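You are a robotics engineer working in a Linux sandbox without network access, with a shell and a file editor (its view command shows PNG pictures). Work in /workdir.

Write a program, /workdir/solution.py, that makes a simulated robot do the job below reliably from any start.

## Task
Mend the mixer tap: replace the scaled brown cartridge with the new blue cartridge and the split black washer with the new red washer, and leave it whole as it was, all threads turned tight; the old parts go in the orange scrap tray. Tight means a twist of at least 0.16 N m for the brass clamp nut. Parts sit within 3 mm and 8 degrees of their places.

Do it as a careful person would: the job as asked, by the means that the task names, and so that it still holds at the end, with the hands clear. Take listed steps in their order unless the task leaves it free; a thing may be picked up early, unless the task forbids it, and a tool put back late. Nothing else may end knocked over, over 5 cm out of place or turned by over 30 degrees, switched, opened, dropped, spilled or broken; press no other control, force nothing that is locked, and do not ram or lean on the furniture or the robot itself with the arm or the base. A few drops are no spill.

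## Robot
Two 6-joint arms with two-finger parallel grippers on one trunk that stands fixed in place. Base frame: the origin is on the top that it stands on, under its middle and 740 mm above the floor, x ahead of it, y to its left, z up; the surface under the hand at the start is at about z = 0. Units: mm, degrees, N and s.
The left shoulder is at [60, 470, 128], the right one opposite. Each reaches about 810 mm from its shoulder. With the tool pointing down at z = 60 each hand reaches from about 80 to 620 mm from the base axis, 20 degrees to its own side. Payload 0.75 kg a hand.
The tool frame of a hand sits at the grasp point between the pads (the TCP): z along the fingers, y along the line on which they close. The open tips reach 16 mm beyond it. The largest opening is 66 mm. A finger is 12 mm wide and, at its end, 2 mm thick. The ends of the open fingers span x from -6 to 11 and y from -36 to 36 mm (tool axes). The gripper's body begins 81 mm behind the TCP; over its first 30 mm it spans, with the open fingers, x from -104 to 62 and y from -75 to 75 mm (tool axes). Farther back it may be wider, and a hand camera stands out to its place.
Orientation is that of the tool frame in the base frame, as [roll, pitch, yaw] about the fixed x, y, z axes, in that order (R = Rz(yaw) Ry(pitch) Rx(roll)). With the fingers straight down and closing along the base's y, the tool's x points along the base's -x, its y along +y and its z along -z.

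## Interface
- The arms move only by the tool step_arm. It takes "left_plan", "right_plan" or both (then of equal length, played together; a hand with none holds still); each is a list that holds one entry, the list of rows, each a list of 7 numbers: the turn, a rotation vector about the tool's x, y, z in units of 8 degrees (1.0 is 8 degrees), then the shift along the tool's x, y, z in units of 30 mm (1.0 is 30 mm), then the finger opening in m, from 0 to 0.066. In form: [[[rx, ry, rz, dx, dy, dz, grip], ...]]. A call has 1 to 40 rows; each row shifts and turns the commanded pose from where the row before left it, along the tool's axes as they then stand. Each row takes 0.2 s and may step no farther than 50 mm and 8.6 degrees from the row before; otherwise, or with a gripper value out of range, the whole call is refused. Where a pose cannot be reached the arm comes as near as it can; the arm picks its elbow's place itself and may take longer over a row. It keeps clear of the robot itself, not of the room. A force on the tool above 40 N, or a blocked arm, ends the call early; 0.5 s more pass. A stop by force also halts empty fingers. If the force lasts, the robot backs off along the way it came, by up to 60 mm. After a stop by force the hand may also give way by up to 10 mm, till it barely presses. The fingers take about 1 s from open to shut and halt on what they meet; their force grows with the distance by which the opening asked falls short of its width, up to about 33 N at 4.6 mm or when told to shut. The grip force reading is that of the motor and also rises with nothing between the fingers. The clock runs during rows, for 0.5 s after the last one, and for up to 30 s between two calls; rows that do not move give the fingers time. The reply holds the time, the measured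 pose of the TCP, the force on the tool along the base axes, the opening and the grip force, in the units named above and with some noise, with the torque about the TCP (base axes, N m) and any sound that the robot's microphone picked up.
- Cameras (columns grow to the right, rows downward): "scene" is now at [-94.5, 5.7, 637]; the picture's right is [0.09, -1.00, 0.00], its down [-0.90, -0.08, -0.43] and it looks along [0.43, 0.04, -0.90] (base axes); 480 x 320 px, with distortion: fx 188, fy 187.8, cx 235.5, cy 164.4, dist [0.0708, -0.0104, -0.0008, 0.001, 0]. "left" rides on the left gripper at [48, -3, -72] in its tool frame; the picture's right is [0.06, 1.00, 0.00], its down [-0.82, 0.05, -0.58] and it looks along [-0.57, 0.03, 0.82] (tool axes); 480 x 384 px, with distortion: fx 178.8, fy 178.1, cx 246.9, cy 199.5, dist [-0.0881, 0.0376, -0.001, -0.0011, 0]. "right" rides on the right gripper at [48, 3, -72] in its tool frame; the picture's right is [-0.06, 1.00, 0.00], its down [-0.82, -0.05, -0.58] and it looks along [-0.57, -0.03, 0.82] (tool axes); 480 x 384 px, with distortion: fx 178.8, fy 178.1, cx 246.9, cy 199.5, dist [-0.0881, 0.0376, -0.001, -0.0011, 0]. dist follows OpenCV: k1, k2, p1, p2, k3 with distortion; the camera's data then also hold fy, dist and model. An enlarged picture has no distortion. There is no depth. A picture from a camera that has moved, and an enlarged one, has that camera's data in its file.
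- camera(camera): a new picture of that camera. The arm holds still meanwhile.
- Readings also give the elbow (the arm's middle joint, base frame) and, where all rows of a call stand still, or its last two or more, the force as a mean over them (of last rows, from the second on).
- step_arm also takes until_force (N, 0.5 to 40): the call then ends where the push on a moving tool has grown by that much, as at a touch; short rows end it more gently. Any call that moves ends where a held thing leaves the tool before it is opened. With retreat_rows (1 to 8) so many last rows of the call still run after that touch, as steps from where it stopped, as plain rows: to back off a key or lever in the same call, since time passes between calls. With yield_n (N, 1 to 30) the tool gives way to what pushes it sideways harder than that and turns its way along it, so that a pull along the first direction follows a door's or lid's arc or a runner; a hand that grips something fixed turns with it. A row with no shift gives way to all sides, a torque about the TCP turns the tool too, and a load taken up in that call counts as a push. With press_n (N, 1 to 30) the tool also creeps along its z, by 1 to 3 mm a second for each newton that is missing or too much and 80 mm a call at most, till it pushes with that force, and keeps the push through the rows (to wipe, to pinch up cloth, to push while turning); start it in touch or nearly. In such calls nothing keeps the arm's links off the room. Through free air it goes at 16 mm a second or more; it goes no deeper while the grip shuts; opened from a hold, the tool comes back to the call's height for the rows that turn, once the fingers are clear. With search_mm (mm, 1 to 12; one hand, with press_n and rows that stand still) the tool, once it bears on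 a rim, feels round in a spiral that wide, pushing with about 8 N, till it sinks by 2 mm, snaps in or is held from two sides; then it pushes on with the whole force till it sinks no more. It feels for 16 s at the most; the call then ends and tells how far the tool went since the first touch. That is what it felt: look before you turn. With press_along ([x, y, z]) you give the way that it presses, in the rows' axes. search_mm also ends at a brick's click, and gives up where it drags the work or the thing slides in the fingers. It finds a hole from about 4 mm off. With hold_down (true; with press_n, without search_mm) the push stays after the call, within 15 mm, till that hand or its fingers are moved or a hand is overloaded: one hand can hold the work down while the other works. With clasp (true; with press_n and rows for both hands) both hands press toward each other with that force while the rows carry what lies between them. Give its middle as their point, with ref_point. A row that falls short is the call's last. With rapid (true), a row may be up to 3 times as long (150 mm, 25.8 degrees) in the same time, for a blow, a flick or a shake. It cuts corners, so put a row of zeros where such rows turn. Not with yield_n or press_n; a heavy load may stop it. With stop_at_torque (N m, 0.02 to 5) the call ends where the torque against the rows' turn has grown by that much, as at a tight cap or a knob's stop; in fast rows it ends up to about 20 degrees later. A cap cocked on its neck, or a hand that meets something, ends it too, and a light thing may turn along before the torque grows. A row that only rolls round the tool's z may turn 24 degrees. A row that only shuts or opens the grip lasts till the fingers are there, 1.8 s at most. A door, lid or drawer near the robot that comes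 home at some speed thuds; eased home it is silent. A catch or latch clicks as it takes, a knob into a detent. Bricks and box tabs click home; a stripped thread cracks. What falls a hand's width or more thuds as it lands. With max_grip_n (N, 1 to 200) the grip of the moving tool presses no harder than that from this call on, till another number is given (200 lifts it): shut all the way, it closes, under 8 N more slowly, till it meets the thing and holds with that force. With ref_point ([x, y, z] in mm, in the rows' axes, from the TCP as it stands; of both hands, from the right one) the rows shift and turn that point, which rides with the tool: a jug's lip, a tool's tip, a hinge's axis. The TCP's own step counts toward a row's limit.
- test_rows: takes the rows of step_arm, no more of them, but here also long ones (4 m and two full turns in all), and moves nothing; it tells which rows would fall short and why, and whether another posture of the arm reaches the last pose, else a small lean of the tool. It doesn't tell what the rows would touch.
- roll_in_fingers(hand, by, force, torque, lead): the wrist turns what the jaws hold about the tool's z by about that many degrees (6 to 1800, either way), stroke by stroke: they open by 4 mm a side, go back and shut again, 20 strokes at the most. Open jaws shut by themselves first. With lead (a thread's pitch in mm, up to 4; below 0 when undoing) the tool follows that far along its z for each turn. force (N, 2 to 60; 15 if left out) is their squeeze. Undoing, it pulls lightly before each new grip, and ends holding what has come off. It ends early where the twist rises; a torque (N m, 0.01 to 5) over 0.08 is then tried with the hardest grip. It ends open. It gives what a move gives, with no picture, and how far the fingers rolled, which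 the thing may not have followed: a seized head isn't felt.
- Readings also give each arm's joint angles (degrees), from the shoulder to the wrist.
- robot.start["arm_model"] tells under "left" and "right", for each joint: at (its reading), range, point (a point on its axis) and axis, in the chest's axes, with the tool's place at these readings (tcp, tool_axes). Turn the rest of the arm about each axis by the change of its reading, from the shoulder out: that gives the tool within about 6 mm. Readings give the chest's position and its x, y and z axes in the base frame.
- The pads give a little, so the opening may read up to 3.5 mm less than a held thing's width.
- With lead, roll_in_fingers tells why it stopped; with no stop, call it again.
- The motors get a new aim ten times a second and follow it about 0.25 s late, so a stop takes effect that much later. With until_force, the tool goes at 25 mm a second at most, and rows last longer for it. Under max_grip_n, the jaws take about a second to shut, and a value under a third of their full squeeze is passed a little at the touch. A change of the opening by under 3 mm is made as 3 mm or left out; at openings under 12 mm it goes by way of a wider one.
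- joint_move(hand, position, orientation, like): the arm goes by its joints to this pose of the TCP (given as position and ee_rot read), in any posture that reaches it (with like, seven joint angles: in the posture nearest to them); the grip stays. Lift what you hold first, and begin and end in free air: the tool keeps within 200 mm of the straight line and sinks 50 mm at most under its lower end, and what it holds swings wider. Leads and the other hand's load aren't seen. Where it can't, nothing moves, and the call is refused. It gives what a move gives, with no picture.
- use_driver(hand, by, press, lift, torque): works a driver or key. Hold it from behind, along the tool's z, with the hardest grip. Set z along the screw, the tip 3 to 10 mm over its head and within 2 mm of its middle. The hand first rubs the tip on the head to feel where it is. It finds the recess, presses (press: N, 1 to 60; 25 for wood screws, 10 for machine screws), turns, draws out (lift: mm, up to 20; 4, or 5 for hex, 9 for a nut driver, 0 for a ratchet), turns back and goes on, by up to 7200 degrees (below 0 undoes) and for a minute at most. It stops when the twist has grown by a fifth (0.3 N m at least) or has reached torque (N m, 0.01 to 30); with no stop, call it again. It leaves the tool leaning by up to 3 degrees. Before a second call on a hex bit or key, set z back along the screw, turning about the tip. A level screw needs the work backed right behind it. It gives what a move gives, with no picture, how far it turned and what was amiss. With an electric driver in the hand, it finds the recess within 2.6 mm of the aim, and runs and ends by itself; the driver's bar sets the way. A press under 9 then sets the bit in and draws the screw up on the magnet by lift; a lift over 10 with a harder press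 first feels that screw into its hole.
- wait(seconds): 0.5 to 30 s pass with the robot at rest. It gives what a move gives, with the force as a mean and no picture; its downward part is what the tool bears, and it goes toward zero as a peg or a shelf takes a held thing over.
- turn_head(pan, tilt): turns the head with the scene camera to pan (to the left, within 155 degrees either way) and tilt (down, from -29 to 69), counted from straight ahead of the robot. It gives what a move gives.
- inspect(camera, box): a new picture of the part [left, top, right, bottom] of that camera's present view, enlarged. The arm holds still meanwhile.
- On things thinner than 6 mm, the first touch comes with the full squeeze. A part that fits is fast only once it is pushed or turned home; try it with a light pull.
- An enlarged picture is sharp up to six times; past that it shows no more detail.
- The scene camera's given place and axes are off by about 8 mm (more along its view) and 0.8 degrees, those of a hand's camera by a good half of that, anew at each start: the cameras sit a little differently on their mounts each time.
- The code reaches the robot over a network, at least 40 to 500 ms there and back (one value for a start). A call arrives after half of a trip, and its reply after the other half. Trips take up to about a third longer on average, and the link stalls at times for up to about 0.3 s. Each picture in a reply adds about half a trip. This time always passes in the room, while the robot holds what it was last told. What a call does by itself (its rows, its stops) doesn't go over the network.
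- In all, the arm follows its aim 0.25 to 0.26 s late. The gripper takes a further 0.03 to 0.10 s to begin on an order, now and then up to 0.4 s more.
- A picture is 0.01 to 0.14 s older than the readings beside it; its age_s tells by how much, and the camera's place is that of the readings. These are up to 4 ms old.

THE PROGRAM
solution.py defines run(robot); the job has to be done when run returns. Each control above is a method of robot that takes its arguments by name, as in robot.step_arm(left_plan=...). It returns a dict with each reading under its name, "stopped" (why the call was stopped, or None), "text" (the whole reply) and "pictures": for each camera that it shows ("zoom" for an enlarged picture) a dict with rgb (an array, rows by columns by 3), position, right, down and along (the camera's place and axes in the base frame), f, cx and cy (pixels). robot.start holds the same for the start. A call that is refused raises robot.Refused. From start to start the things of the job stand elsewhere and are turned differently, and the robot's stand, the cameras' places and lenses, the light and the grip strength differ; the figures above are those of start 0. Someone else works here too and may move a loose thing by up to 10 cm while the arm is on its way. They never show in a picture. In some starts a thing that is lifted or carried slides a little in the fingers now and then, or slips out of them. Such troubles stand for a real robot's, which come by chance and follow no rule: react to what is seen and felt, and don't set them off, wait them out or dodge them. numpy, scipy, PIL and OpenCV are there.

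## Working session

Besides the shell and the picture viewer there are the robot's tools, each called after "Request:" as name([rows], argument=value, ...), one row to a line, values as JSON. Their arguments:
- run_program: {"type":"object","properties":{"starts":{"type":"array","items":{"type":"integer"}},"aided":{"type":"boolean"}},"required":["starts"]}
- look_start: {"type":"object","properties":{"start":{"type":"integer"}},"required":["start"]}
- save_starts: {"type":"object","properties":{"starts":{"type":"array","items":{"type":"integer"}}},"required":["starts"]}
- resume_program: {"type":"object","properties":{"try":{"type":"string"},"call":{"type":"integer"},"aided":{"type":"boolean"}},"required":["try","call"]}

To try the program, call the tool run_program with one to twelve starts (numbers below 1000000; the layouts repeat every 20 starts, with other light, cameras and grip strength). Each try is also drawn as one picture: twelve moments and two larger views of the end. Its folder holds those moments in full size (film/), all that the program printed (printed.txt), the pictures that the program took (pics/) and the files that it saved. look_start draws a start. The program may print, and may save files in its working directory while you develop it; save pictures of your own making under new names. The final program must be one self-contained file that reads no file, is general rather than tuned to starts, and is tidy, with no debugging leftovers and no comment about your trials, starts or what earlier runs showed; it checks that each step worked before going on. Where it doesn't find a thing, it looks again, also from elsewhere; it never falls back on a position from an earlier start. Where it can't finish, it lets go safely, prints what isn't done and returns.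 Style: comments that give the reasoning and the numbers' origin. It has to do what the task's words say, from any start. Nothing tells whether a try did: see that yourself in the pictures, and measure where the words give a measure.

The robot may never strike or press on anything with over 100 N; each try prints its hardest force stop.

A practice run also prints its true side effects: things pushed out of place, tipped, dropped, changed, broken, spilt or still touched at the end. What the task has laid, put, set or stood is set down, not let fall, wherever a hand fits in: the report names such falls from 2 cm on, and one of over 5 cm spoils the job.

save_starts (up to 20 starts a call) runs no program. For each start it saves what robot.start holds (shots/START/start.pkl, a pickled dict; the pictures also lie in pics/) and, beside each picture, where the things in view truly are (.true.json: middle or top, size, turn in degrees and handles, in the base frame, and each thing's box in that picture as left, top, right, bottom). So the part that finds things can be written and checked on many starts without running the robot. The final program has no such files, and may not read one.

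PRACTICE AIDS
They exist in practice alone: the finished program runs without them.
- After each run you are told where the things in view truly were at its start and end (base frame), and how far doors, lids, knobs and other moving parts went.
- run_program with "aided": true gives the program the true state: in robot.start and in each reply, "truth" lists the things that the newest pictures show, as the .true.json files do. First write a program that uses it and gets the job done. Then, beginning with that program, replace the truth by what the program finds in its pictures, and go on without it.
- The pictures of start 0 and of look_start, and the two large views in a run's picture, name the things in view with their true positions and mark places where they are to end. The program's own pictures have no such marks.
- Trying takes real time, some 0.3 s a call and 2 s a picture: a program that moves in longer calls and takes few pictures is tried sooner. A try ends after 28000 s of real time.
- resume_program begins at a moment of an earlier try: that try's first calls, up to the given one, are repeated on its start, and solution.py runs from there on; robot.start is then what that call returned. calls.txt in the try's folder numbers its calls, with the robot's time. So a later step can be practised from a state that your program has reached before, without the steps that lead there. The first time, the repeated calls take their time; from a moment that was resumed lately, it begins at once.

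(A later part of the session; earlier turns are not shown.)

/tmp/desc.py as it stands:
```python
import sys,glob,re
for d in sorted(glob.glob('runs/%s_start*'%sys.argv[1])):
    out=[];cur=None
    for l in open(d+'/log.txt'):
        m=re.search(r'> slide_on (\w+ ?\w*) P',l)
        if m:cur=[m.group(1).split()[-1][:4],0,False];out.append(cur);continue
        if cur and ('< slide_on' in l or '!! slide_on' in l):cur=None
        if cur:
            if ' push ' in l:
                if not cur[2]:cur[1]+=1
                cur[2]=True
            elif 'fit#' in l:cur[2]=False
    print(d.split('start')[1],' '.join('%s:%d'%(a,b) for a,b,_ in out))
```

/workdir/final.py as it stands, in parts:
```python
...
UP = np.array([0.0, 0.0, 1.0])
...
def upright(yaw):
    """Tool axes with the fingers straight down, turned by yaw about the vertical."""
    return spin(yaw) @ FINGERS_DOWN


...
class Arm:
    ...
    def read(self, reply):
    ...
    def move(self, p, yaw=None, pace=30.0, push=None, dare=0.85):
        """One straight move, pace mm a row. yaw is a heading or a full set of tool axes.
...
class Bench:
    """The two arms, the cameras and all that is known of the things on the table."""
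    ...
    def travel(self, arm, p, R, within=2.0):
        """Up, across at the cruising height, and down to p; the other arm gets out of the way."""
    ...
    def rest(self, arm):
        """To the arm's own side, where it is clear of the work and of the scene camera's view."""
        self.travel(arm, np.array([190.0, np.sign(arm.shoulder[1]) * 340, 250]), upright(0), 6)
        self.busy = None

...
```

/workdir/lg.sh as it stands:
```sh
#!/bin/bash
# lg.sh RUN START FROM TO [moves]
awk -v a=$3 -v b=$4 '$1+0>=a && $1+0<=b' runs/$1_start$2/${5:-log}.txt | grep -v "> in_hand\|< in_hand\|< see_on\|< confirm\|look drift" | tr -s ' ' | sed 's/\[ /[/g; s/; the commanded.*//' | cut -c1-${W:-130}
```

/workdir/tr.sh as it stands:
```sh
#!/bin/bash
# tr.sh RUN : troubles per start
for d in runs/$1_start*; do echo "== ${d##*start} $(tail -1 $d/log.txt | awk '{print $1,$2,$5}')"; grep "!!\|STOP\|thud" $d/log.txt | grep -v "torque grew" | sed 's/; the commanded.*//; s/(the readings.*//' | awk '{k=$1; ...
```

Request:
run_program(starts=[13,2,1,4,5,6,8,9,14,15,16,17], aided=true)

```text
start 13: the program ran to its end; ended at 790 s after 603 calls; force stops 0; side effects: none; picture: runs/037_start13/film.png
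truly, at the start (base frame, mm): new blue cartridge middle [150.0, -126.0, 41.0], turned -114.0 degrees; new red washer middle [180.0, -229.0, 4.0], turned 1.0 degrees; chrome shroud middle [280.0, -50.0, 108.0], turned -90.0 degrees; mixer handle middle [249.0, -50.0, 145.0], turned -90.0 degrees; scrap tray top [327.0, 245.0, 4.0], turned -94.0 degrees; leaflet middle [554.0, -162.0, 133.0], turned -104.0 degrees; orange scrap tray middle [327.0, 245.0, 13.0], turned -94.0 degrees
truly, at the end (base frame, mm): new blue cartridge middle [279.0, -50.0, 107.0], turned -91.0 degrees; new red washer middle [279.0, -51.0, 120.0], turned 13.0 degrees; chrome shroud middle [280.0, -50.0, 108.0], turned -90.0 degrees; mixer handle middle [250.0, -49.0, 145.0], turned -92.0 degrees; scaled brown cartridge middle [323.0, 211.0, 45.0], turned -38.0 degrees; split black washer middle [335.0, 271.0, 8.0], turned 180.0 degrees; scrap tray top [327.0, 245.0, 4.0], turned -94.0 degrees; orange scrap tray middle [327.0, 245.0, 13.0], turned -94.0 degrees; leaflet middle [554.0, -162.0, 133.0], turned -104.0 degrees
The tap is mended, and the old parts are in the tray.

start 2: the program ran to its end; ended at 948 s after 601 calls; force stops 0; side effects: none; picture: runs/037_start2/film.png
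truly, at the start (base frame, mm): new blue cartridge middle [154.0, -116.0, 41.0], turned -81.0 degrees; new red washer middle [224.0, -211.0, 4.0], turned 60.0 degrees; chrome shroud middle [280.0, -50.0, 108.0], turned -90.0 degrees; mixer handle middle [249.0, -50.0, 145.0], turned -90.0 degrees; scrap tray top [185.0, 256.0, 4.0], turned -96.0 degrees; leaflet middle [491.0, 2.0, 133.0], turned -94.0 degrees; orange scrap tray middle [185.0, 256.0, 13.0], turned -96.0 degrees
truly, at the end (base frame, mm): new blue cartridge middle [278.0, -50.0, 107.0], turned -91.0 degrees; new red washer middle [279.0, -50.0, 120.0], turned 72.0 degrees; chrome shroud middle [280.0, -50.0, 108.0], turned -88.0 degrees; mixer handle middle [250.0, -49.0, 145.0], turned -92.0 degrees; scaled brown cartridge middle [174.0, 222.0, 45.0], turned -43.0 degrees; split black washer middle [182.0, 284.0, 8.0], turned -151.0 degrees; scrap tray top [186.0, 255.0, 4.0], turned -96.0 degrees; orange scrap tray middle [186.0, 255.0, 13.0], turned -96.0 degrees
The tap is mended, and the old parts are in the tray.

start 1: the program ran to its end; ended at 784 s after 554 calls; force stops 0; side effects: none; picture: runs/037_start1/film.png
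truly, at the start (base frame, mm): new blue cartridge middle [91.0, -143.0, 41.0], turned 93.0 degrees; new red washer middle [246.0, -264.0, 4.0], turned 54.0 degrees; chrome shroud middle [330.0, -100.0, 108.0], turned -90.0 degrees; mixer handle middle [299.0, -100.0, 145.0], turned -90.0 degrees; scrap tray top [215.0, 119.0, 4.0], turned -61.0 degrees; orange scrap tray middle [215.0, 119.0, 13.0], turned -61.0 degrees; leaflet middle [545.0, -69.0, 133.0], turned -99.0 degrees
truly, at the end (base frame, mm): new red washer middle [329.0, -101.0, 120.0], turned 60.0 degrees; chrome shroud middle [330.0, -100.0, 108.0], turned -90.0 degrees; mixer handle middle [299.0, -100.0, 145.0], turned -90.0 degrees; scaled brown cartridge middle [225.0, 96.0, 45.0], turned -101.0 degrees; split black washer middle [196.0, 150.0, 8.0], turned -74.0 degrees; scrap tray top [215.0, 118.0, 4.0], turned -61.0 degrees; orange scrap tray middle [215.0, 118.0, 13.0], turned -61.0 degrees
The tap is mended, and the old parts are in the tray.

start 4: the program ran to its end; ended at 746 s after 614 calls; force stops 1, the hardest at 40 N; side effects: none; picture: runs/037_start4/film.png
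truly, at the start (base frame, mm): new blue cartridge middle [245.0, -234.0, 41.0], turned 122.0 degrees; new red washer middle [323.0, -104.0, 4.0], turned -51.0 degrees; chrome shroud middle [330.0, 50.0, 108.0], turned -90.0 degrees; mixer handle middle [300.0, 50.0, 145.0], turned -90.0 degrees; scrap tray top [180.0, 213.0, 4.0], turned -63.0 degrees; orange scrap tray middle [180.0, 213.0, 13.0], turned -63.0 degrees; leaflet middle [577.0, 112.0, 133.0], turned -110.0 degrees
truly, at the end (base frame, mm): new blue cartridge middle [329.0, 50.0, 107.0], turned -90.0 degrees; new red washer middle [330.0, 50.0, 120.0], turned -59.0 degrees; chrome shroud middle [330.0, 50.0, 108.0], turned -90.0 degrees; mixer handle middle [300.0, 50.0, 145.0], turned -90.0 degrees; scaled brown cartridge middle [192.0, 189.0, 45.0], turned -122.0 degrees; split black washer middle [165.0, 240.0, 8.0], turned -150.0 degrees; scrap tray top [180.0, 213.0, 4.0], turned -63.0 degrees; orange scrap tray middle [180.0, 213.0, 13.0], turned -63.0 degrees
The tap is mended, and the old parts are in the tray.

start 5: the program ran to its end; ended at 776 s after 611 calls; force stops 0; side effects: none; picture: runs/037_start5/film.png
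truly, at the start (base frame, mm): new blue cartridge middle [101.0, -144.0, 41.0], turned 82.0 degrees; new red washer middle [373.0, -112.0, 4.0], turned -155.0 degrees; chrome shroud middle [330.0, 0.0, 108.0], turned -90.0 degrees; mixer handle middle [299.0, 0.0, 145.0], turned -90.0 degrees; scrap tray top [176.0, 138.0, 4.0], turned -69.0 degrees; orange scrap tray middle [176.0, 138.0, 13.0], turned -69.0 degrees; leaflet middle [529.0, 85.0, 133.0], turned -89.0 degrees
truly, at the end (base frame, mm): new blue cartridge middle [328.0, 0.0, 107.0], turned -90.0 degrees; new red washer middle [329.0, 0.0, 120.0], turned -72.0 degrees; chrome shroud middle [330.0, 0.0, 108.0], turned -90.0 degrees; mixer handle middle [300.0, 0.0, 145.0], turned -91.0 degrees; scaled brown cartridge middle [185.0, 111.0, 45.0], turned -137.0 degrees; split black washer middle [165.0, 167.0, 8.0], turned -151.0 degrees; scrap tray top [176.0, 138.0, 4.0], turned -69.0 degrees; orange scrap tray middle [176.0, 138.0, 13.0], turned -69.0 degrees
The tap is mended, and the old parts are in the tray.

start 6: the program ran to its end; ended at 608 s after 483 calls; force stops 4, the hardest at 40 N; side effects: none; picture: runs/037_start6/film.png
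truly, at the start (base frame, mm): new blue cartridge middle [141.0, -213.0, 41.0], turned 115.0 degrees; new red washer middle [216.0, -268.0, 4.0], turned -72.0 degrees; chrome shroud middle [180.0, -50.0, 108.0], turned -90.0 degrees; mixer handle middle [149.0, -50.0, 145.0], turned -90.0 degrees; scrap tray top [147.0, 260.0, 4.0], turned -95.0 degrees; leaflet middle [459.0, -134.0, 133.0], turned -72.0 degrees; orange scrap tray middle [147.0, 260.0, 13.0], turned -95.0 degrees
truly, at the end (base frame, mm): new blue cartridge middle [179.0, -50.0, 107.0], turned -90.0 degrees; new red washer middle [180.0, -51.0, 120.0], turned -132.0 degrees; chrome shroud middle [180.0, -50.0, 108.0], turned -90.0 degrees; mixer handle middle [149.0, -50.0, 145.0], turned -90.0 degrees; scaled brown cartridge middle [143.0, 232.0, 45.0], turned -151.0 degrees; split black washer middle [148.0, 291.0, 8.0], turned 180.0 degrees; scrap tray top [147.0, 260.0, 4.0], turned -95.0 degrees; orange scrap tray middle [147.0, 260.0, 13.0], turned -95.0 degrees; leaflet middle [459.0, -134.0, 133.0], turned -72.0 degrees
The tap is mended, and the old parts are in the tray.

start 8: the program ran to its end; ended at 705 s after 572 calls; force stops 0; side effects: none; picture: runs/037_start8/film.png
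truly, at the start (base frame, mm): new blue cartridge middle [416.0, -177.0, 41.0], turned 123.0 degrees; new red washer middle [278.0, -239.0, 4.0], turned -155.0 degrees; chrome shroud middle [330.0, -100.0, 108.0], turned -90.0 degrees; mixer handle middle [299.0, -100.0, 145.0], turned -90.0 degrees; scrap tray top [287.0, 160.0, 4.0], turned -74.0 degrees; orange scrap tray middle [287.0, 160.0, 13.0], turned -74.0 degrees; leaflet middle [670.0, -227.0, 133.0], turned -92.0 degrees
truly, at the end (base frame, mm): new red washer middle [330.0, -100.0, 120.0], turned 177.0 degrees; chrome shroud middle [330.0, -100.0, 108.0], turned -89.0 degrees; mixer handle middle [299.0, -100.0, 145.0], turned -90.0 degrees; scaled brown cartridge middle [297.0, 134.0, 45.0], turned -133.0 degrees; split black washer middle [280.0, 193.0, 8.0], turned -166.0 degrees; scrap tray top [288.0, 159.0, 4.0], turned -74.0 degrees; orange scrap tray middle [288.0, 159.0, 13.0], turned -74.0 degrees
The tap is mended, and the old parts are in the tray.

start 9: the program ran to its end; ended at 779 s after 558 calls; force stops 0; side effects: none; picture: runs/037_start9/film.png
truly, at the start (base frame, mm): new blue cartridge middle [157.0, -159.0, 41.0], turned -97.0 degrees; new red washer middle [301.0, -284.0, 4.0], turned -8.0 degrees; chrome shroud middle [330.0, -50.0, 108.0], turned -90.0 degrees; mixer handle middle [299.0, -50.0, 145.0], turned -90.0 degrees; scrap tray top [260.0, 108.0, 4.0], turned -127.0 degrees; orange scrap tray middle [260.0, 108.0, 13.0], turned -127.0 degrees; leaflet middle [561.0, -25.0, 133.0], turned -75.0 degrees
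truly, at the end (base frame, mm): new blue cartridge middle [329.0, -50.0, 107.0], turned -91.0 degrees; new red washer middle [330.0, -51.0, 120.0], turned -10.0 degrees; chrome shroud middle [330.0, -50.0, 108.0], turned -90.0 degrees; mixer handle middle [299.0, -50.0, 145.0], turned -90.0 degrees; scaled brown cartridge middle [236.0, 89.0, 45.0], turned -57.0 degrees; split black washer middle [273.0, 139.0, 8.0], turned 135.0 degrees; scrap tray top [255.0, 115.0, 4.0], turned -125.0 degrees; orange scrap tray middle [255.0, 115.0, 13.0], turned -125.0 degrees
The tap is mended, and the old parts are in the tray.

start 14: the program ran to its end; ended at 931 s after 577 calls; force stops 0; side effects: none; picture: runs/037_start14/film.png
truly, at the start (base frame, mm): new blue cartridge middle [234.0, -266.0, 41.0], turned 173.0 degrees; new red washer middle [269.0, -368.0, 4.0], turned -87.0 degrees; chrome shroud middle [230.0, -100.0, 108.0], turned -90.0 degrees; mixer handle middle [199.0, -100.0, 145.0], turned -90.0 degrees; scrap tray top [112.0, 204.0, 4.0], turned -67.0 degrees; leaflet middle [428.0, -218.0, 133.0], turned -86.0 degrees
truly, at the end (base frame, mm): chrome shroud middle [230.0, -100.0, 108.0], turned 117.0 degrees; mixer handle middle [199.0, -100.0, 145.0], turned -91.0 degrees; scaled brown cartridge middle [124.0, 178.0, 45.0], turned -119.0 degrees; split black washer middle [102.0, 232.0, 8.0], turned -165.0 degrees; scrap tray top [112.0, 203.0, 4.0], turned -67.0 degrees; orange scrap tray middle [112.0, 203.0, 13.0], turned -67.0 degrees; leaflet middle [428.0, -218.0, 133.0], turned -86.0 degrees
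The tap is mended, and the old parts are in the tray.

start 15: the program ran to its end; ended at 767 s after 595 calls; force stops 0; side effects: none; picture: runs/037_start15/film.png
truly, at the start (base frame, mm): new blue cartridge middle [162.0, -269.0, 41.0], turned -73.0 degrees; new red washer middle [319.0, -309.0, 4.0], turned 0.0 degrees; chrome shroud middle [330.0, -50.0, 108.0], turned -90.0 degrees; mixer handle middle [299.0, -50.0, 145.0], turned -90.0 degrees; scrap tray top [286.0, 219.0, 4.0], turned -112.0 degrees; orange scrap tray middle [286.0, 219.0, 13.0], turned -112.0 degrees; leaflet middle [578.0, -180.0, 133.0], turned -80.0 degrees
truly, at the end (base frame, mm): new blue cartridge middle [328.0, -50.0, 107.0], turned -90.0 degrees; new red washer middle [330.0, -51.0, 120.0], turned 45.0 degrees; chrome shroud middle [330.0, -50.0, 108.0], turned -89.0 degrees; mixer handle middle [299.0, -49.0, 145.0], turned -91.0 degrees; scaled brown cartridge middle [269.0, 184.0, 45.0], turned -59.0 degrees; split black washer middle [292.0, 243.0, 8.0], turned 151.0 degrees; scrap tray top [280.0, 212.0, 4.0], turned -112.0 degrees; orange scrap tray middle [280.0, 212.0, 13.0], turned -112.0 degrees; leaflet middle [578.0, -180.0, 133.0], turned -80.0 degrees
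The tap is mended, and the old parts are in the tray.

start 16: the program ran to its end; ended at 777 s after 587 calls; force stops 0; side effects: none; picture: runs/037_start16/film.png
truly, at the start (base frame, mm): new blue cartridge middle [181.0, -334.0, 41.0], turned -21.0 degrees; new red washer middle [279.0, -288.0, 4.0], turned -41.0 degrees; chrome shroud middle [330.0, -100.0, 108.0], turned -90.0 degrees; mixer handle middle [299.0, -100.0, 145.0], turned -90.0 degrees; scrap tray top [178.0, 145.0, 4.0], turned -89.0 degrees; leaflet middle [555.0, -196.0, 133.0], turned -102.0 degrees
truly, at the end (base frame, mm): chrome shroud middle [330.0, -100.0, 108.0], turned -89.0 degrees; mixer handle middle [299.0, -100.0, 145.0], turned -91.0 degrees; scaled brown cartridge middle [183.0, 115.0, 45.0], turned -103.0 degrees; split black washer middle [178.0, 177.0, 8.0], turned 17.0 degrees; scrap tray top [178.0, 145.0, 4.0], turned -89.0 degrees; orange scrap tray middle [178.0, 145.0, 13.0], turned -89.0 degrees; leaflet middle [555.0, -196.0, 133.0], turned -102.0 degrees
The tap is mended, and the old parts are in the tray.

start 17: the program ran to its end; ended at 610 s after 495 calls; force stops 0; side effects: none; picture: runs/037_start17/film.png
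truly, at the start (base frame, mm): new blue cartridge middle [154.0, -67.0, 41.0], turned -80.0 degrees; new red washer middle [170.0, -262.0, 4.0], turned 0.0 degrees; chrome shroud middle [280.0, 0.0, 108.0], turned -90.0 degrees; mixer handle middle [249.0, 0.0, 145.0], turned -90.0 degrees; scrap tray top [335.0, 186.0, 4.0], turned -126.0 degrees; orange scrap tray middle [335.0, 186.0, 13.0], turned -126.0 degrees; leaflet middle [577.0, 83.0, 133.0], turned -91.0 degrees
truly, at the end (base frame, mm): new blue cartridge middle [279.0, 0.0, 107.0], turned -95.0 degrees; new red washer middle [280.0, -1.0, 120.0], turned -4.0 degrees; chrome shroud middle [280.0, 0.0, 108.0], turned -108.0 degrees; mixer handle middle [250.0, 2.0, 145.0], turned -93.0 degrees; scaled brown cartridge middle [313.0, 161.0, 45.0], turned -76.0 degrees; split black washer middle [352.0, 211.0, 8.0], turned -30.0 degrees; scrap tray top [335.0, 186.0, 4.0], turned -126.0 degrees; orange scrap tray middle [335.0, 186.0, 13.0], turned -126.0 degrees
The tap is mended, and the old parts are in the tray.
```

```bash
cd /workdir; ./tr.sh 037; python3 /tmp/desc.py 037; grep -h lined runs/037_*/log.txt | awk '{print $4}' | sort -n | uniq -c | tr '\n' ';'; grep -h lined runs/037_*/log.txt | tr -d '[]' | awk '{d=sqrt($5*$5+$6*$6); if(d>0.7)print $4,$5,$6,$7}'
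```

```text
== 1 554 784 609
== 13 603 790 633
 555 723 STOP stopped in row 5 (right hand): the held thing left the tool
 556 725 !! slide_on Trouble the handle slipped out of the fingers
== 14 577 931 700
 464 765 !! pick Trouble the shroud has gone from under the hand
== 15 595 767 596
== 16 587 776 616
== 17 495 610 489
== 2 601 948 732
== 4 614 746 591
 348 437 !! pick Trouble the new washer has gone from under the hand
 371 461 STOP stopped in row 2 (left hand): the force on the tool passed its limit at 40 N 
 371 461 !! pick Trouble the fingers did not close on the new washer
== 5 611 776 619
== 6 483 608 490
 188 256 STOP stopped in row 3 (left hand): the force on the tool passed its limit at 40 N 
 189 258 STOP stopped in row 8 (left hand): the force on the tool passed its limit at 40 N 
 190 260 STOP stopped in row 9 (left hand): the force on the tool passed its limit at 40 N 
 191 263 STOP stopped in row 8 (left hand): the force on the tool passed its limit at 40 N 
 191 263 !! pull Trouble the old cartridge does not come off
== 8 572 705 553
== 9 558 779 593
 161 242 STOP stopped in row 6 (right hand): the held thing left the tool
 161 242 HEARD heard: thud
 162 244 !! put Trouble the old washer slipped out of the fingers
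1 cart:1 wash:1 wash:1 nut:1 shro:2 hand:1
13 cart:1 wash:1 wash:1 nut:1 shro:1 hand:0 hand:1
14 cart:1 wash:1 wash:1 nut:1 shro:1 hand:1
15 cart:1 wash:1 wash:1 nut:1 shro:1 hand:1
16 cart:1 wash:1 wash:1 nut:1 shro:1 hand:1
17 cart:1 wash:1 wash:1 nut:1 shro:1 hand:1
2 cart:2 wash:1 wash:1 nut:1 shro:1 hand:1
4 cart:1 wash:1 wash:1 nut:1 shro:1 hand:1
5 cart:1 wash:1 wash:1 nut:2 shro:2 hand:1
6 cart:1 wash:1 wash:1 nut:1 shro:1 hand:1
8 cart:1 wash:1 wash:1 nut:1 shro:1 hand:1
9 cart:1 wash:1 wash:1 nut:1 shro:1 hand:1
      5 2;      8 3;      6 4;      3 5;      3 6;      4 7;      8 8;      3 9;      4 10;      4 11;      4 12;      5 13;      4 14;      2 15;      3 16;      2 17;      2 18;      1 20;      1 22;      1 25;      1 28;      1 29;      1 31;8 0.5 0.5 -0.4
16 -1.0 1.0 1.0
18 -0.4 1.4 0.4
12 0.3 -1.4 -3.5
14 -0.8 -0.8 0.4
17 0.8 -1.6 -2.0
15 -0.9 0.5 0.5
14 0.7 0.3 -0.2
8 -0.2 0.7 0.9
28 -0.7 -0.5 0.6
31 -0.9 -0.6 1.0
18 -0.4 -1.5 0.1
25 1.4 -0.4 1.3
12 -0.7 0.6 -0.0
15 -1.3 0.7 -0.6
```

```bash
cd /workdir; export W=140; ./lg.sh 037 13 548 575 | grep -v "<"; echo; ./lg.sh 037 9 155 185| grep -v "<"; echo; ./lg.sh 037 6 176 215 | grep -v "<"
```

```text
 551 719 shut r 42.8 at [74.5 -199.1 19.0] yaw -1
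 552 719 T mixer handle [43.0, -211.0, 11.0] y -71.0 t 0 [0.0, 21.0]
 552 719 fit#82 s1.00 P[73.2 -199.2 1.0] y-163 t0.2 m1.00 d [2.4 -0.1 0.2] rot [-0.2 0.0 17.5]
 553 721 > snap_on handle P[281.4 -48.5 136.2] y177 t0.0 m0.98 13 ((10 2) (5 3)) (4 10 16 22) 12
 553 721 > slide_on handle P[281.4 -48.5 136.2] y177 t0.0 m0.98 13 ((10 2) (5 3))
 554 721 T mixer handle [43.0, -212.0, 42.0] y -72.0 t 0 [31.0, 53.0]
 554 721 fit#83 s1.00 P[73.7 -200.1 32.4] y-163 t0.8 m1.00 d [0.4 0.4 0.7] rot [0.1 0.5 0.8]
 555 723 STOP stopped in row 5 (right hand): the held thing left the tool
 556 725 !! slide_on Trouble the handle slipped out of the fingers
 556 725 !! snap_on Trouble the handle slipped out of the fingers
 556 725 !! fit_handle Trouble the handle slipped out of the fingers
 556 725 > free_hands
 558 729 > fit_handle handle
 558 729 > park handle
 558 729 > take_off r handle
 558 729 > locate r handle
 559 730 > confirm r handle P[77.7 -199.9 0.0] y0 t0.0 m0.00
 561 736 T mixer handle [68.0, -194.0, 11.0] y -33.0 t 0 [0.0, 21.0]
 562 736 fit#84 s1.00 P[87.7 -165.8 0.1] y-123 t0.0 m1.00 d [0.0 -0.1 0.1] rot [0.0 0.0 -0.2]
 562 736 > see_on_tap r 66 148
 567 746 fit#85 s0.86 P[281.3 -48.7 67.5] y177 t0.2 m0.96 d [0.4 -0.5 -0.1] rot [-0.1 -0.2 -2.4]
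 567 746 > fetch r handle
 567 746 > locate r handle
 567 746 > confirm r handle P[87.7 -165.8 0.1] y-123 t0.0 m1.00
 571 749 fit#86 s1.00 P[86.5 -166.4 -0.0] y-124 t0.0 m1.00 d [-0.0 0.1 -0.0] rot [-0.0 -0.0 -0.3]
 571 749 > pick r handle
 574 752 fit#87 s1.00 P[86.2 -166.5 0.5] y-124 t0.0 m1.00 d [-0.3 -0.1 0.5] rot [0.0 0.0 -0.3]

 155 233 shut r 30.6 at [333.3 -51.5 138.6] yaw -0
 156 233 fit#17 s0.99 P[329.8 -51.4 119.2] y178 t0.0 m0.64 d [0.3 0.1 -0.7] rot [0.0 -0.0 0.0]
 156 233 > pull r 156
 157 236 push 0 to [333.0 -51.5 177.6] err [-0.4 -1.4 -6.0] F [-4.5 -6.0 -5.8] op 30.6
 158 238 push -10 to [333.0 -51.5 177.6] err [-1.7 1.2 1.3] F [1.8 1.3 -4.7] op 30.6
 158 238 > stand_by r (r l)
 158 238 > put r P[150.0 -50.0 0.0] y180 t0.0 m0.00
 159 238 T scaled brown cartridge [328.0, -50.0, 107.0] y -90.0 t 1 [66.0, 148.0]
 159 238 T split black washer [328.0, -48.0, 160.0] y -90.0 t 0 [156.0, 164.0]
 159 238 fit#18 s0.64 P[327.8 -50.2 159.9] y179 t1.1 m0.93 d [-0.3 0.0 0.7] rot [0.3 -0.9 -0.0]
 161 242 STOP stopped in row 6 (right hand): the held thing left the tool
 161 242 HEARD heard: thud
 162 244 !! put Trouble the old washer slipped out of the fingers
 162 244 !! stand_by Trouble the old washer slipped out of the fingers
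 162 244 !! scrap Trouble the old washer slipped out of the fingers
 162 244 > free_hands
 164 247 > scrap old washer
 164 247 > take_off r old washer
 164 247 > locate r old washer
 165 248 > confirm r old washer P[149.8 -45.1 0.0] y0 t0.0 m0.00
 166 248 T split black washer [200.0, -46.0, 4.0] y -90.0 t 0 [0.0, 8.0]
 167 248 fit#19 s0.13 P[176.8 -55.6 -0.2] y0 t0.0 m0.06 d [-0.9 -0.6 -0.2] rot [-0.0 0.0 0.0]
 169 250 > confirm r old washer P[199.7 -47.0 0.0] y0 t0.0 m528.47
 172 252 fit#20 s0.98 P[199.6 -46.2 4.3] y-0 t0.1 m0.98 d [-0.0 -0.9 4.3] rot [0.0 -0.0 -0.0]
 172 252 > fetch l old washer
 172 252 > locate l old washer
 172 252 > confirm l old washer P[199.6 -46.2 4.3] y-0 t0.0 m0.98
 175 260 fit#21 s0.97 P[204.2 -41.3 0.1] y-0 t0.0 m0.99 d [4.6 4.9 -4.2] rot [0.0 -0.0 -0.0]
 175 260 > pick l old washer

 178 244 T scaled brown cartridge [178.0, -49.0, 107.0] y -90.0 t 1 [66.0, 149.0]
 178 244 fit#22 s0.70 P[178.2 -51.6 69.0] y-180 t0.6 m0.91 d [0.6 0.1 0.3] rot [-0.6 0.0 0.5]
 184 251 shut l 28.8 at [181.1 -51.6 122.4] yaw 0
 185 251 T scaled brown cartridge [178.0, -49.0, 108.0] y -90.0 t 2 [66.0, 149.0]
 185 251 fit#23 s0.91 P[178.3 -51.8 69.6] y-180 t0.5 m0.58 d [0.0 -0.2 0.7] rot [-0.5 -0.1 -0.1]
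 185 251 > pull l 106
 186 253 push 0 to [180.7 -51.8 160.7] err [0.8 0.2 -17.8] F [-6.8 30.6 -24.6] op 28.8
 187 255 push -10 to [180.7 -51.8 160.7] err [0.7 -0.9 -11.5] F [5.4 -21.6 -14.1] op 28.8
 188 256 STOP stopped in row 3 (left hand): the force on the tool passed its limit at 40 N (the readings are from after the stop)
 188 256 push -18 to [180.7 -51.8 160.7] err [0.3 -1.2 -11.2] F [5.5 -24.0 11.4] op 28.8
 189 258 STOP stopped in row 8 (left hand): the force on the tool passed its limit at 40 N (the readings are from after the stop)
 189 258 push -25 to [180.7 -51.8 160.7] err [0.3 -1.1 -11.2] F [4.1 -22.0 10.9] op 28.8
 190 260 STOP stopped in row 9 (left hand): the force on the tool passed its limit at 40 N (the readings are from after the stop)
 190 260 push -30 to [180.7 -51.8 160.7] err [0.2 -1.1 -11.0] F [5.0 -20.5 10.3] op 28.8
 191 263 STOP stopped in row 8 (left hand): the force on the tool passed its limit at 40 N (the readings are from after the stop)
 191 263 push -30 to [180.7 -51.8 160.7] err [0.4 -0.9 -10.7] F [4.9 -22.2 11.4] op 28.8
 191 263 !! pull Trouble the old cartridge does not come off
 191 263 !! take_off Trouble the old cartridge does not come off
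 191 263 !! scrap Trouble the old cartridge does not come off
 191 263 > free_hands
 194 267 > scrap old cartridge
 194 267 > take_off l old cartridge
 194 267 > seek_on_tap l old cartridge
 197 269 T brass clamp nut [249.0, -196.0, 19.0] y 176.0 t 0 [0.0, 39.0]
 197 269 T scaled brown cartridge [178.0, -50.0, 135.0] y -90.0 t 1 [94.0, 176.0]
 197 269 fit#24 s0.86 P[173.5 -52.1 96.7] y-180 t3.5 m0.85 d [-4.1 -0.4 1.0] rot [-0.2 3.5 0.4]
 200 272 fit#25 s0.79 P[173.7 -52.2 97.6] y180 t3.0 m0.86 d [0.2 -0.1 0.9] rot [-0.1 -0.6 -0.4]
 207 279 shut l 28.5 at [178.8 -53.2 148.9] yaw 0
 208 279 T scaled brown cartridge [178.0, -51.0, 135.0] y -90.0 t 1 [93.0, 176.0]
 208 279 fit#26 s0.86 P[174.9 -53.1 96.7] y180 t3.3 m0.70 d [1.2 0.1 -0.9] rot [1.1 0.2 -0.1]
 209 279 fit#27 s0.86 P[176.8 -53.0 97.0] y180 t1.3 m0.69 d [3.4 0.7 -0.5] rot [1.2 -2.0 -0.0]
 209 279 > pull l 106
 210 281 push 0 to [178.5 -53.6 160.1] err [0.7 0.7 -2.5] F [-4.1 20.8 -8.0] op 28.5
 210 281 > locate l tray
 210 281 > confirm l tray P[145.0 257.6 3.4] y85 t0.0 m0.86
 213 285 T scaled brown cartridge [142.0, 259.0, 196.0] y -91.0 t 1 [154.0, 237.0]
 213 285 fit#28 s0.83 P[144.9 257.9 3.2] y85 t0.2 m0.79 d [-0.1 0.2 -0.2] rot [0.0 0.2 -0.0]
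 213 285 > put l P[142.6 228.0 7.2] y0 t0.0 m0.00
 214 285 fit#29 s0.70 P[144.5 256.8 156.8] y179 t0.5 m0.86 d [3.0 0.4 0.1] rot [0.2 -3.0 0.1]
```

```bash
cd /workdir; export W=140; ./lg.sh 037 13 535 552 | grep -v "<"; echo; ./lg.sh 037 4 335 392| grep -v "<"; ./lg.sh 037 4 366 372 moves;  echo; ./lg.sh 037 14 452 490 | grep -v "<"
```

```text
 537 703 T chrome shroud [280.0, -50.0, 108.0] y -90.0 t 0 [86.0, 131.0]
 537 703 fit#78 s0.64 P[280.0 -48.1 88.8] y180 t0.4 m0.83 d [-0.8 0.0 1.3] rot [0.3 0.2 -0.0]
 537 703 > fit_handle handle
 537 703 > park handle
 537 703 > take_off r handle
 537 703 > see_on_tap r 66 148
 539 704 fit#79 s0.86 P[281.4 -48.3 67.2] y177 t0.1 m0.98 d [0.6 -0.2 -0.3] rot [0.1 -0.0 -2.4]
 539 704 > fetch r handle
 539 704 > locate r handle
 539 704 > confirm r handle P[70.2 -199.2 1.4] y179 t0.0 m0.00
 543 708 fit#80 s1.00 P[70.8 -198.7 0.2] y179 t0.0 m1.00 d [0.0 0.0 0.2] rot [0.0 0.0 0.2]
 543 708 > pick r handle
 546 712 fit#81 s1.00 P[70.8 -199.1 0.8] y179 t0.0 m1.00 d [-0.0 -0.3 0.6] rot [0.0 -0.0 -0.2]
 551 719 shut r 42.8 at [74.5 -199.1 19.0] yaw -1
 552 719 T mixer handle [43.0, -211.0, 11.0] y -71.0 t 0 [0.0, 21.0]
 552 719 fit#82 s1.00 P[73.2 -199.2 1.0] y-163 t0.2 m1.00 d [2.4 -0.1 0.2] rot [-0.2 0.0 17.5]

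 335 420 push 0 to [203.0 -50.0 17.9] err [0.1 0.1 1.2] F [-0.7 -4.3 4.1] op 27.0
 336 421 push 0 to [203.0 -50.0 15.9] err [0.3 0.1 2.9] F [-3.2 -9.1 5.9] op 27.0
 339 424 > locate l new washer
 339 424 > confirm l new washer P[200.3 -49.8 0.8] y0 t0.0 m0.00
 344 433 T new red washer [204.0, -53.0, 4.0] y -52.0 t 0 [0.0, 8.0]
 344 433 fit#59 s1.00 P[209.5 -48.1 -1.7] y0 t0.1 m1.00 d [9.2 1.8 -2.5] rot [-0.0 -0.1 0.0]
 344 433 > pick l new washer
 348 437 T new red washer [243.0, -101.0, 4.0] y -69.0 t 0 [0.0, 8.0]
 348 437 fit#60 s0.05 P[207.5 -49.3 -1.7] y0 t0.0 m0.00 d [-2.0 -1.2 0.0] rot [0.0 0.0 0.0]
 348 437 !! pick Trouble the new washer has gone from under the hand
 348 437 !! fetch Trouble the new washer has gone from under the hand
 348 437 !! fit_washer Trouble the new washer has gone from under the hand
 348 437 > free_hands
 350 441 > fit_washer new washer
 350 441 > park new washer
 350 441 > take_off l new washer
 350 441 > locate l new washer
 350 441 > confirm l new washer P[209.5 -48.1 -1.7] y0 t0.0 m1.00
 352 441 fit#61 s0.12 P[231.1 -76.7 -0.0] y-0 t0.0 m0.06 d [3.5 2.5 -0.0] rot [0.0 -0.0 -0.0]
 354 442 > confirm l new washer P[246.8 -96.5 0.0] y0 t0.0 m577.47
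 359 446 fit#62 s1.00 P[248.5 -96.8 -2.7] y-0 t0.1 m1.00 d [0.1 1.4 -2.7] rot [-0.0 -0.1 -0.0]
 359 446 > fetch l new washer
 359 446 > locate l new washer
 359 446 > confirm l new washer P[248.5 -96.7 -2.7] y-0 t0.0 m1.00
 360 446 fit#63 s1.00 P[248.6 -96.8 -2.9] y-0 t0.1 m1.00 d [0.1 -0.0 -0.2] rot [-0.0 -0.1 -0.0]
 360 446 > pick l new washer
 364 451 fit#64 s1.00 P[248.5 -96.5 -1.7] y-0 t0.3 m0.93 d [-0.1 0.3 1.2] rot [0.0 -0.3 -0.0]
 370 460 shut l 0.0 at [251.0 -98.5 23.2] yaw -15
 371 461 STOP stopped in row 2 (left hand): the force on the tool passed its limit at 40 N (the readings are from after the stop)
 371 461 !! pick Trouble the fingers did not close on the new washer
 371 461 !! fetch Trouble the fingers did not close on the new washer
 371 461 !! fit_washer Trouble the fingers did not close on the new washer
 371 461 > free_hands
 373 466 > fit_washer new washer
 373 466 > park new washer
 373 466 > take_off l new washer
 373 466 > locate l new washer
 374 468 > confirm l new washer P[248.5 -96.5 -1.7] y-0 t0.0 m0.93
 376 469 T new red washer [239.0, -103.0, 4.0] y -73.0 t 0 [0.0, 8.0]
 377 469 fit#65 s1.00 P[243.9 -98.7 -3.1] y0 t0.1 m1.00 d [0.3 1.1 -3.1] rot [-0.0 -0.1 0.0]
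 377 469 > fetch l new washer
 377 469 > locate l new washer
 377 469 > confirm l new washer P[243.9 -98.7 -3.1] y0 t0.0 m1.00
 379 471 fit#66 s1.00 P[243.8 -98.6 -3.0] y0 t0.1 m1.00 d [-0.1 0.1 0.0] rot [-0.0 -0.1 -0.0]
 379 471 > pick l new washer
 383 475 fit#67 s1.00 P[243.9 -98.6 -1.3] y0 t0.3 m0.94 d [0.1 -0.0 1.7] rot [0.0 -0.3 -0.0]
 391 486 shut l 27.0 at [244.4 -99.5 22.4] yaw -15
 392 486 T new red washer [239.0, -104.0, 9.0] y -74.0 t 0 [5.0, 13.0]
 392 486 fit#68 s0.94 P[244.1 -99.6 3.6] y-15 t0.3 m0.82 d [0.4 -0.3 4.9] rot [0.1 0.2 -0.0]
366 l to [249.4 -96.7 22.3] d [0.2 3.4 -22.5] err [2.7 -1.5 3.5] rot [-0.2 -0.1 0.2] push None F [1.2 -4.2 5.2] lag [-0.20 0.78 0.28 0.02 -0
367 l to [249.4 -96.7 22.3] d [-2.7 1.5 -3.5] err [-0.8 0.4 -4.9] rot [0.5 0.1 -0.1] push None F [2.6 -9.4 -2.4] lag [0.20 -0.78 0.28 0.04 -
368 l to [249.4 -96.7 22.3] d [0.8 -0.4 4.9] err [-1.1 0.9 -3.6] rot [0.4 -0.0 -0.2] push None F [8.8 -30.5 -1.5] lag [-0.20 -0.78 0.28 0.16
369 l to [249.4 -96.7 17.3] d [1.1 -0.9 -1.4] err [-0.0 -0.1 1.8] rot [0.1 -0.1 0.4] push None F [-5.2 15.2 1.3] lag [-0.20 0.56 0.28 0.17 -
370 l fingers 0 drift [1.6 -1.7 4.1]
371 l fingers 50 drift [-1.8 -1.9 0.8]
372 l fingers 50 drift [-1.2 -0.5 -0.7]

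 456 752 T brass clamp nut [230.0, -100.0, 108.0] y 174.0 t 0 [89.0, 127.0]
 456 752 fit#71 s0.69 P[227.5 -94.6 87.3] y179 t0.2 m0.67 d [-0.1 0.1 0.2] rot [0.0 0.2 -0.0]
 456 752 > fit_shroud shroud
 456 752 > park shroud
 456 752 > take_off r shroud
 456 752 > fetch r shroud
 456 752 > locate r shroud
 456 752 > confirm r shroud P[130.0 50.1 3.6] y164 t0.0 m0.00
 459 757 fit#72 s0.78 P[126.5 54.3 -1.3] y164 t0.4 m0.72 d [-3.5 4.2 -4.9] rot [-0.3 -0.2 0.0]
 459 757 > pick r shroud
 464 765 T chrome shroud [132.0, -19.0, 22.0] y -106.0 t 0 [0.0, 45.0]
 464 765 fit#73 s0.16 P[130.9 55.3 -1.3] y164 t0.0 m0.00 d [4.5 0.8 0.0] rot [0.0 0.0 0.0]
 464 765 !! pick Trouble the shroud has gone from under the hand
 464 765 !! fetch Trouble the shroud has gone from under the hand
 464 765 !! fit_shroud Trouble the shroud has gone from under the hand
 464 765 > free_hands
 466 770 > fit_shroud shroud
 466 770 > park shroud
 466 770 > take_off r shroud
 466 770 > locate r shroud
 466 770 > confirm r shroud P[126.4 54.4 -1.3] y164 t0.0 m0.72
 469 773 fit#74 s0.19 P[131.8 23.8 0.1] y-0 t0.0 m0.04 d [-1.1 2.1 0.1] rot [-0.0 -0.0 -0.0]
 470 773 fit#75 s0.28 P[131.1 17.7 25.0] y49 t90.2 m0.24 d [-3.8 6.2 -0.5] rot [-0.2 0.2 -0.5]
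 470 773 fit#76 s0.24 P[131.0 17.7 25.0] y50 t90.3 m0.24 d [-0.1 -0.0 -0.0] rot [-0.1 0.1 0.1]
 471 773 fit#77 s0.21 P[159.0 27.5 45.1] y-87 t179.8 m0.11 d [6.3 -2.4 0.6] rot [-0.1 0.1 -0.2]
 471 773 fit#78 s0.11 P[158.9 27.6 45.1] y-89 t179.8 m0.11 d [-0.1 0.1 -0.0] rot [-0.1 0.1 -0.3]
 484 792 > confirm r shroud P[147.8 -41.3 0.0] y0 t0.0 m3433.90
 487 800 fit#79 s0.88 P[129.2 -11.8 -2.5] y-0 t1.5 m0.88 d [1.1 -0.0 -2.5] rot [1.0 -1.1 -0.0]
 488 800 fit#80 s0.37 P[147.4 -5.2 27.4] y-156 t89.9 m0.12 d [-1.8 -0.8 1.9] rot [-0.0 0.1 3.7]
 488 800 fit#81 s0.12 P[147.2 -4.1 32.3] y-154 t89.7 m0.13 d [-0.2 1.2 4.9] rot [-0.1 0.2 2.3]
 489 800 fit#82 s0.53 P[128.3 -12.7 42.4] y-81 t179.2 m0.39 d [0.2 0.7 -2.1] rot [0.6 -0.5 -1.3]
 489 800 fit#83 s0.39 P[128.4 -12.7 41.5] y-93 t177.9 m0.57 d [0.0 0.0 -0.9] rot [0.9 -1.0 -1.8]
 489 800 > fetch r shroud
 489 800 > locate r shroud
 489 800 > confirm r shroud P[128.8 -12.2 -2.5] y-0 t0.0 m0.88
```

```bash
cd /workdir; W=170 ./lg.sh 037 4 383 393 moves; for s in 1 2 4 5 6 8 9 13 14 15 16 17; do echo -n "$s: "; grep "fingers" runs/037_start$s/moves.txt | sed 's/\[/ /; s/\]//' | awk '{d=sqrt($6*$6+$7*$7+$8*$8); if(d>1.5)printf "%s%s/%s:%s,%s,%s ", $1,$2,$4,$6,$7,$8}'; echo; done
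```

```text
384 l fingers 50 drift [-0.5 2.0 -5.3]
385 l to [244.8 -98.9 22.7] d [2.0 -0.4 -9.1] err [0.8 0.4 1.3] rot [-0.2 -0.3 0.0] push None F [4.3 -12.7 2.9] lag [-0.20 0.78 0.28 -0.17 -0.22 0.25]
386 l to [244.8 -98.9 17.7] d [-0.8 -0.4 -6.3] err [0.6 -0.5 4.6] rot [-0.4 -0.0 0.3] push None F [-4.0 12.7 1.0] lag [-0.14 0.78 -0.28 0.17 -0.22 0.25]
387 l to [244.8 -98.9 17.7] d [-0.6 0.5 -4.6] err [-0.1 -1.3 1.3] rot [-0.4 -0.1 0.1] push None F [-5.3 20.7 -1.1] lag [0.20 0.78 -0.17 -0.17 -0.22 -0.25]
388 l to [244.8 -98.9 17.7] d [0.1 1.3 -1.3] err [-0.1 2.5 -1.8] rot [0.7 0.1 -0.1] push None F [-4.6 15.4 0.7] lag [-0.20 0.70 0.28 -0.12 0.22 -0.25]
389 l to [244.8 -98.9 17.7] d [0.1 -2.5 1.8] err [1.1 -0.8 -1.2] rot [-0.3 -0.2 -0.1] push None F [3.9 -14.8 -3.1] lag [-0.17 -0.47 -0.28 -0.13 -0.22 0.24]
390 l to [244.8 -98.9 17.7] d [-1.1 0.8 1.2] err [-0.3 0.8 -0.7] rot [0.4 -0.0 -0.1] push None F [-0.6 0.6 -5.0] lag [0.20 -0.69 -0.28 -0.10 0.22 0.25]
391 l fingers 0 drift [-0.1 -1.4 5.4]
393 l to [244.2 -99.7 52.5] d [0.0 0.0 30.0] err [0.1 0.1 -2.4] rot [0.0 0.0 0.0] push None F [6.1 -23.2 -0.5] lag [-0.02 -0.78 -0.28 -0.12 0.22 -0.25]
1: 17r/66.0:1.1,0.0,-2.8 33r/66.0:-0.7,-0.2,-1.4 94r/0:1.7,-0.8,-0.1 100r/0:0.7,1.5,-0.1 121r/0:-1.3,1.0,0.0 164r/50:0.1,1.9,-0.2 178l/0:-0.3,0.9,1.3 205r/66.0:-0.7,-0.3,-2.0 214r/0:-1.3,0.5,0.6 266l/66.0:1.3,-1.2,0.5 270r/66.0:-1.1,-1.5,-2.6 374r/66.0:0.5,-0.9,1.2 546r/62:-0.3,0.1,-1.5 552r/66.0:0.5,-0.0,-1.5 
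2: 18r/66.0:-0.5,-1.4,-1.9 38r/62:0.0,-1.1,-1.8 66r/66.0:-1.5,-0.3,0.1 98r/62:-0.3,1.0,-1.3 116r/0:1.7,-1.2,-0.5 122r/0:-1.4,1.1,0.4 154l/66.0:-1.7,0.6,-3.0 165l/0:-0.1,-1.1,-3.0 216r/66.0:-1.5,-0.5,-2.6 222r/48:-0.0,-0.2,-2.1 284r/66.0:0.4,0.5,3.8 355r/48:0.1,0.8,1.7 364r/48:-0.8,-1.3,-1.5 421r/50:-0.6,-1.3,0.9 423r/66.0:-0.6,0.2,1.9 462r/62:-0.5,-0.3,-1.6 479r/62:0.1,0.8,2.0 595r/66.0:0.4,0.2,2.0 
4: 6r/66.0:0.1,-0.1,-2.0 17l/66.0:-0.7,1.2,-1.8 34l/66.0:-0.5,0.3,-1.9 69l/0:0.7,0.9,1.2 92l/62:-0.1,0.6,-2.1 118l/0:1.7,0.4,-0.6 145l/66.0:0.5,-1.4,0.3 151l/50:-0.7,1.7,-0.4 153l/0:0.2,0.4,-2.2 182l/48:-0.7,1.6,0.9 188l/0:0.5,-0.6,1.4 265l/48:0.0,1.6,0.1 310r/66.0:-1.1,-1.7,-1.6 323r/0:1.6,0.1,-0.9 338r/50:0.6,-1.7,0.3 349l/66.0:-2.0,0.3,-1.1 365l/50:0.7,-1.6,6.8 370l/0:1.6,-1.7,4.1 371l/50:-1.8,-1.9,0.8 374l/66.0:-0.4,-0.7,3.6 384l/50:-0.5,2.0,-5.3 391l/0:-0.1,-1.4,5.4 416l/0:-0.2,1.5,-0.7 434l/66.0:-0.1,-0.2,3.5 515l/66.0:0.4,0.2,1.5 557l/66.0:-0.1,0.2,2.0 604l/12:-0.3,-0.2,1.6 608l/66.0:-0.8,-2.0,0.3 
5: 6l/66.0:-0.2,-0.5,-1.5 19r/66.0:-0.1,-1.3,-3.1 49r/0:-0.7,1.1,-1.7 94r/66.0:0.3,0.5,1.7 100r/62:0.2,0.3,-4.3 113r/0:1.2,-1.8,0.8 115r/62:-0.8,-1.9,0.3 132r/0:-1.4,0.9,1.7 150l/66.0:-0.2,2.0,-2.6 157l/50:0.6,-0.8,4.0 160l/0:-0.6,0.5,-2.1 216r/66.0:-1.2,-0.7,-1.2 236r/0:-0.2,-1.3,-0.9 279r/48:-0.6,-1.2,-2.5 288r/48:0.7,0.7,2.8 290r/66.0:0.7,0.2,4.0 436r/62:0.1,0.1,2.1 442r/62:-0.6,0.9,3.6 453r/0:1.6,-0.9,1.9 456r/62:-0.2,0.8,1.3 471r/0:-0.3,0.2,3.1 479r/66.0:0.4,1.1,-7.1 609r/66.0:0.3,0.8,-5.3 
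6: 18r/66.0:-0.3,-0.8,-1.9 34r/66.0:-0.2,-1.5,-1.2 139l/66.0:-0.7,1.1,-3.8 179l/48:-0.1,0.6,-1.8 184l/0:-0.7,-1.1,1.0 232r/66.0:-1.0,-0.8,-2.5 404r/66.0:-0.1,1.4,0.7 440r/66.0:-1.4,-1.0,0.1 
8: 18r/66.0:-0.3,-1.0,-2.4 34r/66.0:-0.1,0.4,-2.0 208r/66.0:-0.9,-0.9,-2.2 270r/66.0:-1.2,-0.7,-2.6 339r/66.0:0.7,0.2,2.6 527r/66.0:-0.3,0.2,2.3 
9: 18r/66.0:-1.0,-0.5,-2.2 34r/66.0:0.3,0.6,-1.5 105r/0:-0.7,0.7,1.2 107r/62:0.6,0.1,2.2 129r/0:1.8,-0.3,0.0 155r/0:0.1,0.3,-1.7 216l/66.0:0.5,-0.6,1.3 220r/66.0:-1.2,-0.3,-2.3 279r/66.0:-0.3,-0.7,-1.6 372r/66.0:0.5,-0.8,1.5 446r/62:-0.4,-0.8,2.2 448r/0:-0.8,0.1,1.7 456r/0:-1.9,-1.4,-1.3 548r/12:-0.7,-0.1,-2.3 
13: 6l/66.0:1.4,-0.7,-2.6 19r/66.0:-0.6,-1.0,-1.7 41r/62:-0.9,-1.6,0.2 104r/0:1.6,-0.8,0.0 149r/50:-0.6,-1.2,-0.8 214r/66.0:-0.6,-1.6,-1.7 219r/48:-0.8,-1.4,-0.1 279l/66.0:-0.4,-0.9,1.2 283r/66.0:-0.8,-1.1,-1.9 327r/48:-0.7,-1.5,2.3 337r/48:-2.0,-0.4,0.1 339r/66.0:-0.2,0.5,4.1 387r/50:-0.6,-1.3,1.7 455r/62:0.2,-0.3,-1.5 533r/66.0:0.9,-0.7,1.0 563r/66.0:-0.7,-0.8,1.2 
14: 6l/66.0:-0.4,-0.5,-2.1 18r/66.0:-0.7,-1.0,-2.2 36r/66.0:0.0,0.3,-2.1 164r/50:0.6,1.1,2.5 201r/66.0:-0.5,-1.8,-2.9 260r/66.0:-0.2,-1.7,-2.1 420r/62:-0.1,0.1,-1.6 
15: 6l/66.0:0.5,-0.8,-1.6 18r/66.0:-1.0,0.1,-2.6 35r/66.0:-0.2,0.0,-1.5 39r/62:-1.0,1.0,-1.2 67r/66.0:1.0,0.8,2.4 110r/0:-1.8,1.0,-0.3 117r/62:0.7,-0.1,1.6 185r/50:0.1,1.9,0.5 220l/50:2.6,1.3,0.5 222l/66.0:1.5,-0.9,0.1 226r/66.0:-1.8,0.1,-3.1 251r/48:-0.1,0.8,1.5 261l/48:0.3,-0.9,1.6 290r/66.0:-0.5,-1.1,-2.3 341r/48:-0.4,-0.5,1.4 351r/66.0:0.2,0.1,2.5 380r/0:1.6,-1.8,-0.8 420r/0:-1.6,-0.1,-0.8 459r/62:-0.6,-0.7,-1.2 465r/62:-1.6,-0.8,0.1 473r/62:-1.3,-0.9,-1.8 542r/66.0:0.0,-0.1,2.2 562r/0:-0.7,-1.7,-0.5 587r/62:1.8,-1.3,-0.8 589r/66.0:0.7,0.4,3.6 
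16: 6l/66.0:0.8,-0.8,-1.9 19r/66.0:0.3,-0.1,-3.8 104r/0:1.2,1.2,0.1 212l/50:-2.7,0.9,-0.1 218r/66.0:0.3,-0.9,-2.3 224r/48:0.2,-0.1,-2.1 290r/66.0:-1.0,-1.7,-2.2 350r/48:-0.4,-1.0,-1.3 495r/66.0:0.4,0.0,1.7 
17: 18r/66.0:-1.4,-0.9,-2.1 39r/62:-0.6,-0.4,-1.4 94r/62:0.3,-1.1,-3.3 145l/66.0:-1.1,1.3,-2.1 151l/50:0.2,0.1,-2.6 183l/48:1.5,0.7,-0.8 211r/66.0:-1.6,-0.5,-2.3 354r/62:0.8,1.2,-0.9 356r/0:1.9,0.2,0.3 370r/62:-11.8,3.6,0.0 384r/62:0.7,1.7,0.0 443r/66.0:-0.2,1.0,1.9 482r/62:-1.0,-1.0,0.6 
```

```bash
cd /workdir; cat > body.py <<'E'
def run(robot):
    np.set_printoptions(precision=2,suppress=True,linewidth=200,floatmode='fixed')
    b=Bench(robot)
    b.rest(b.arms[0])
    arm=b.arms[1]
    out=open('log.txt','w')
    p=np.array([244.8,-98.9,60.]);R=upright(-15)
    b.travel(arm,p,R,2)
    for dz in (-9,-6,-2,2,4,-4,3,-1.5,-1.5,1.5,8,-5):
        p0=arm.p;q0=arm.q;goal=p0+UP*dz
        arm.move(goal,R,dare=0.85 if abs(dz)>4 else 0.55)
        s='dz %5.1f  z %5.1f'%(dz,arm.p[2]-p0[2]); sq=' q1 %5.2f'%(arm.q[1]-q0[1])
        for k in range(4):
            arm.read(robot.wait(seconds=0.5)); s+=' %5.1f'%(arm.p[2]-p0[2]); sq+=' %5.2f'%(arm.q[1]-q0[1])
        print(s,sq,file=out,flush=True)
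E
cat final.py body.py > solution.py
```

```text
(no output)
```

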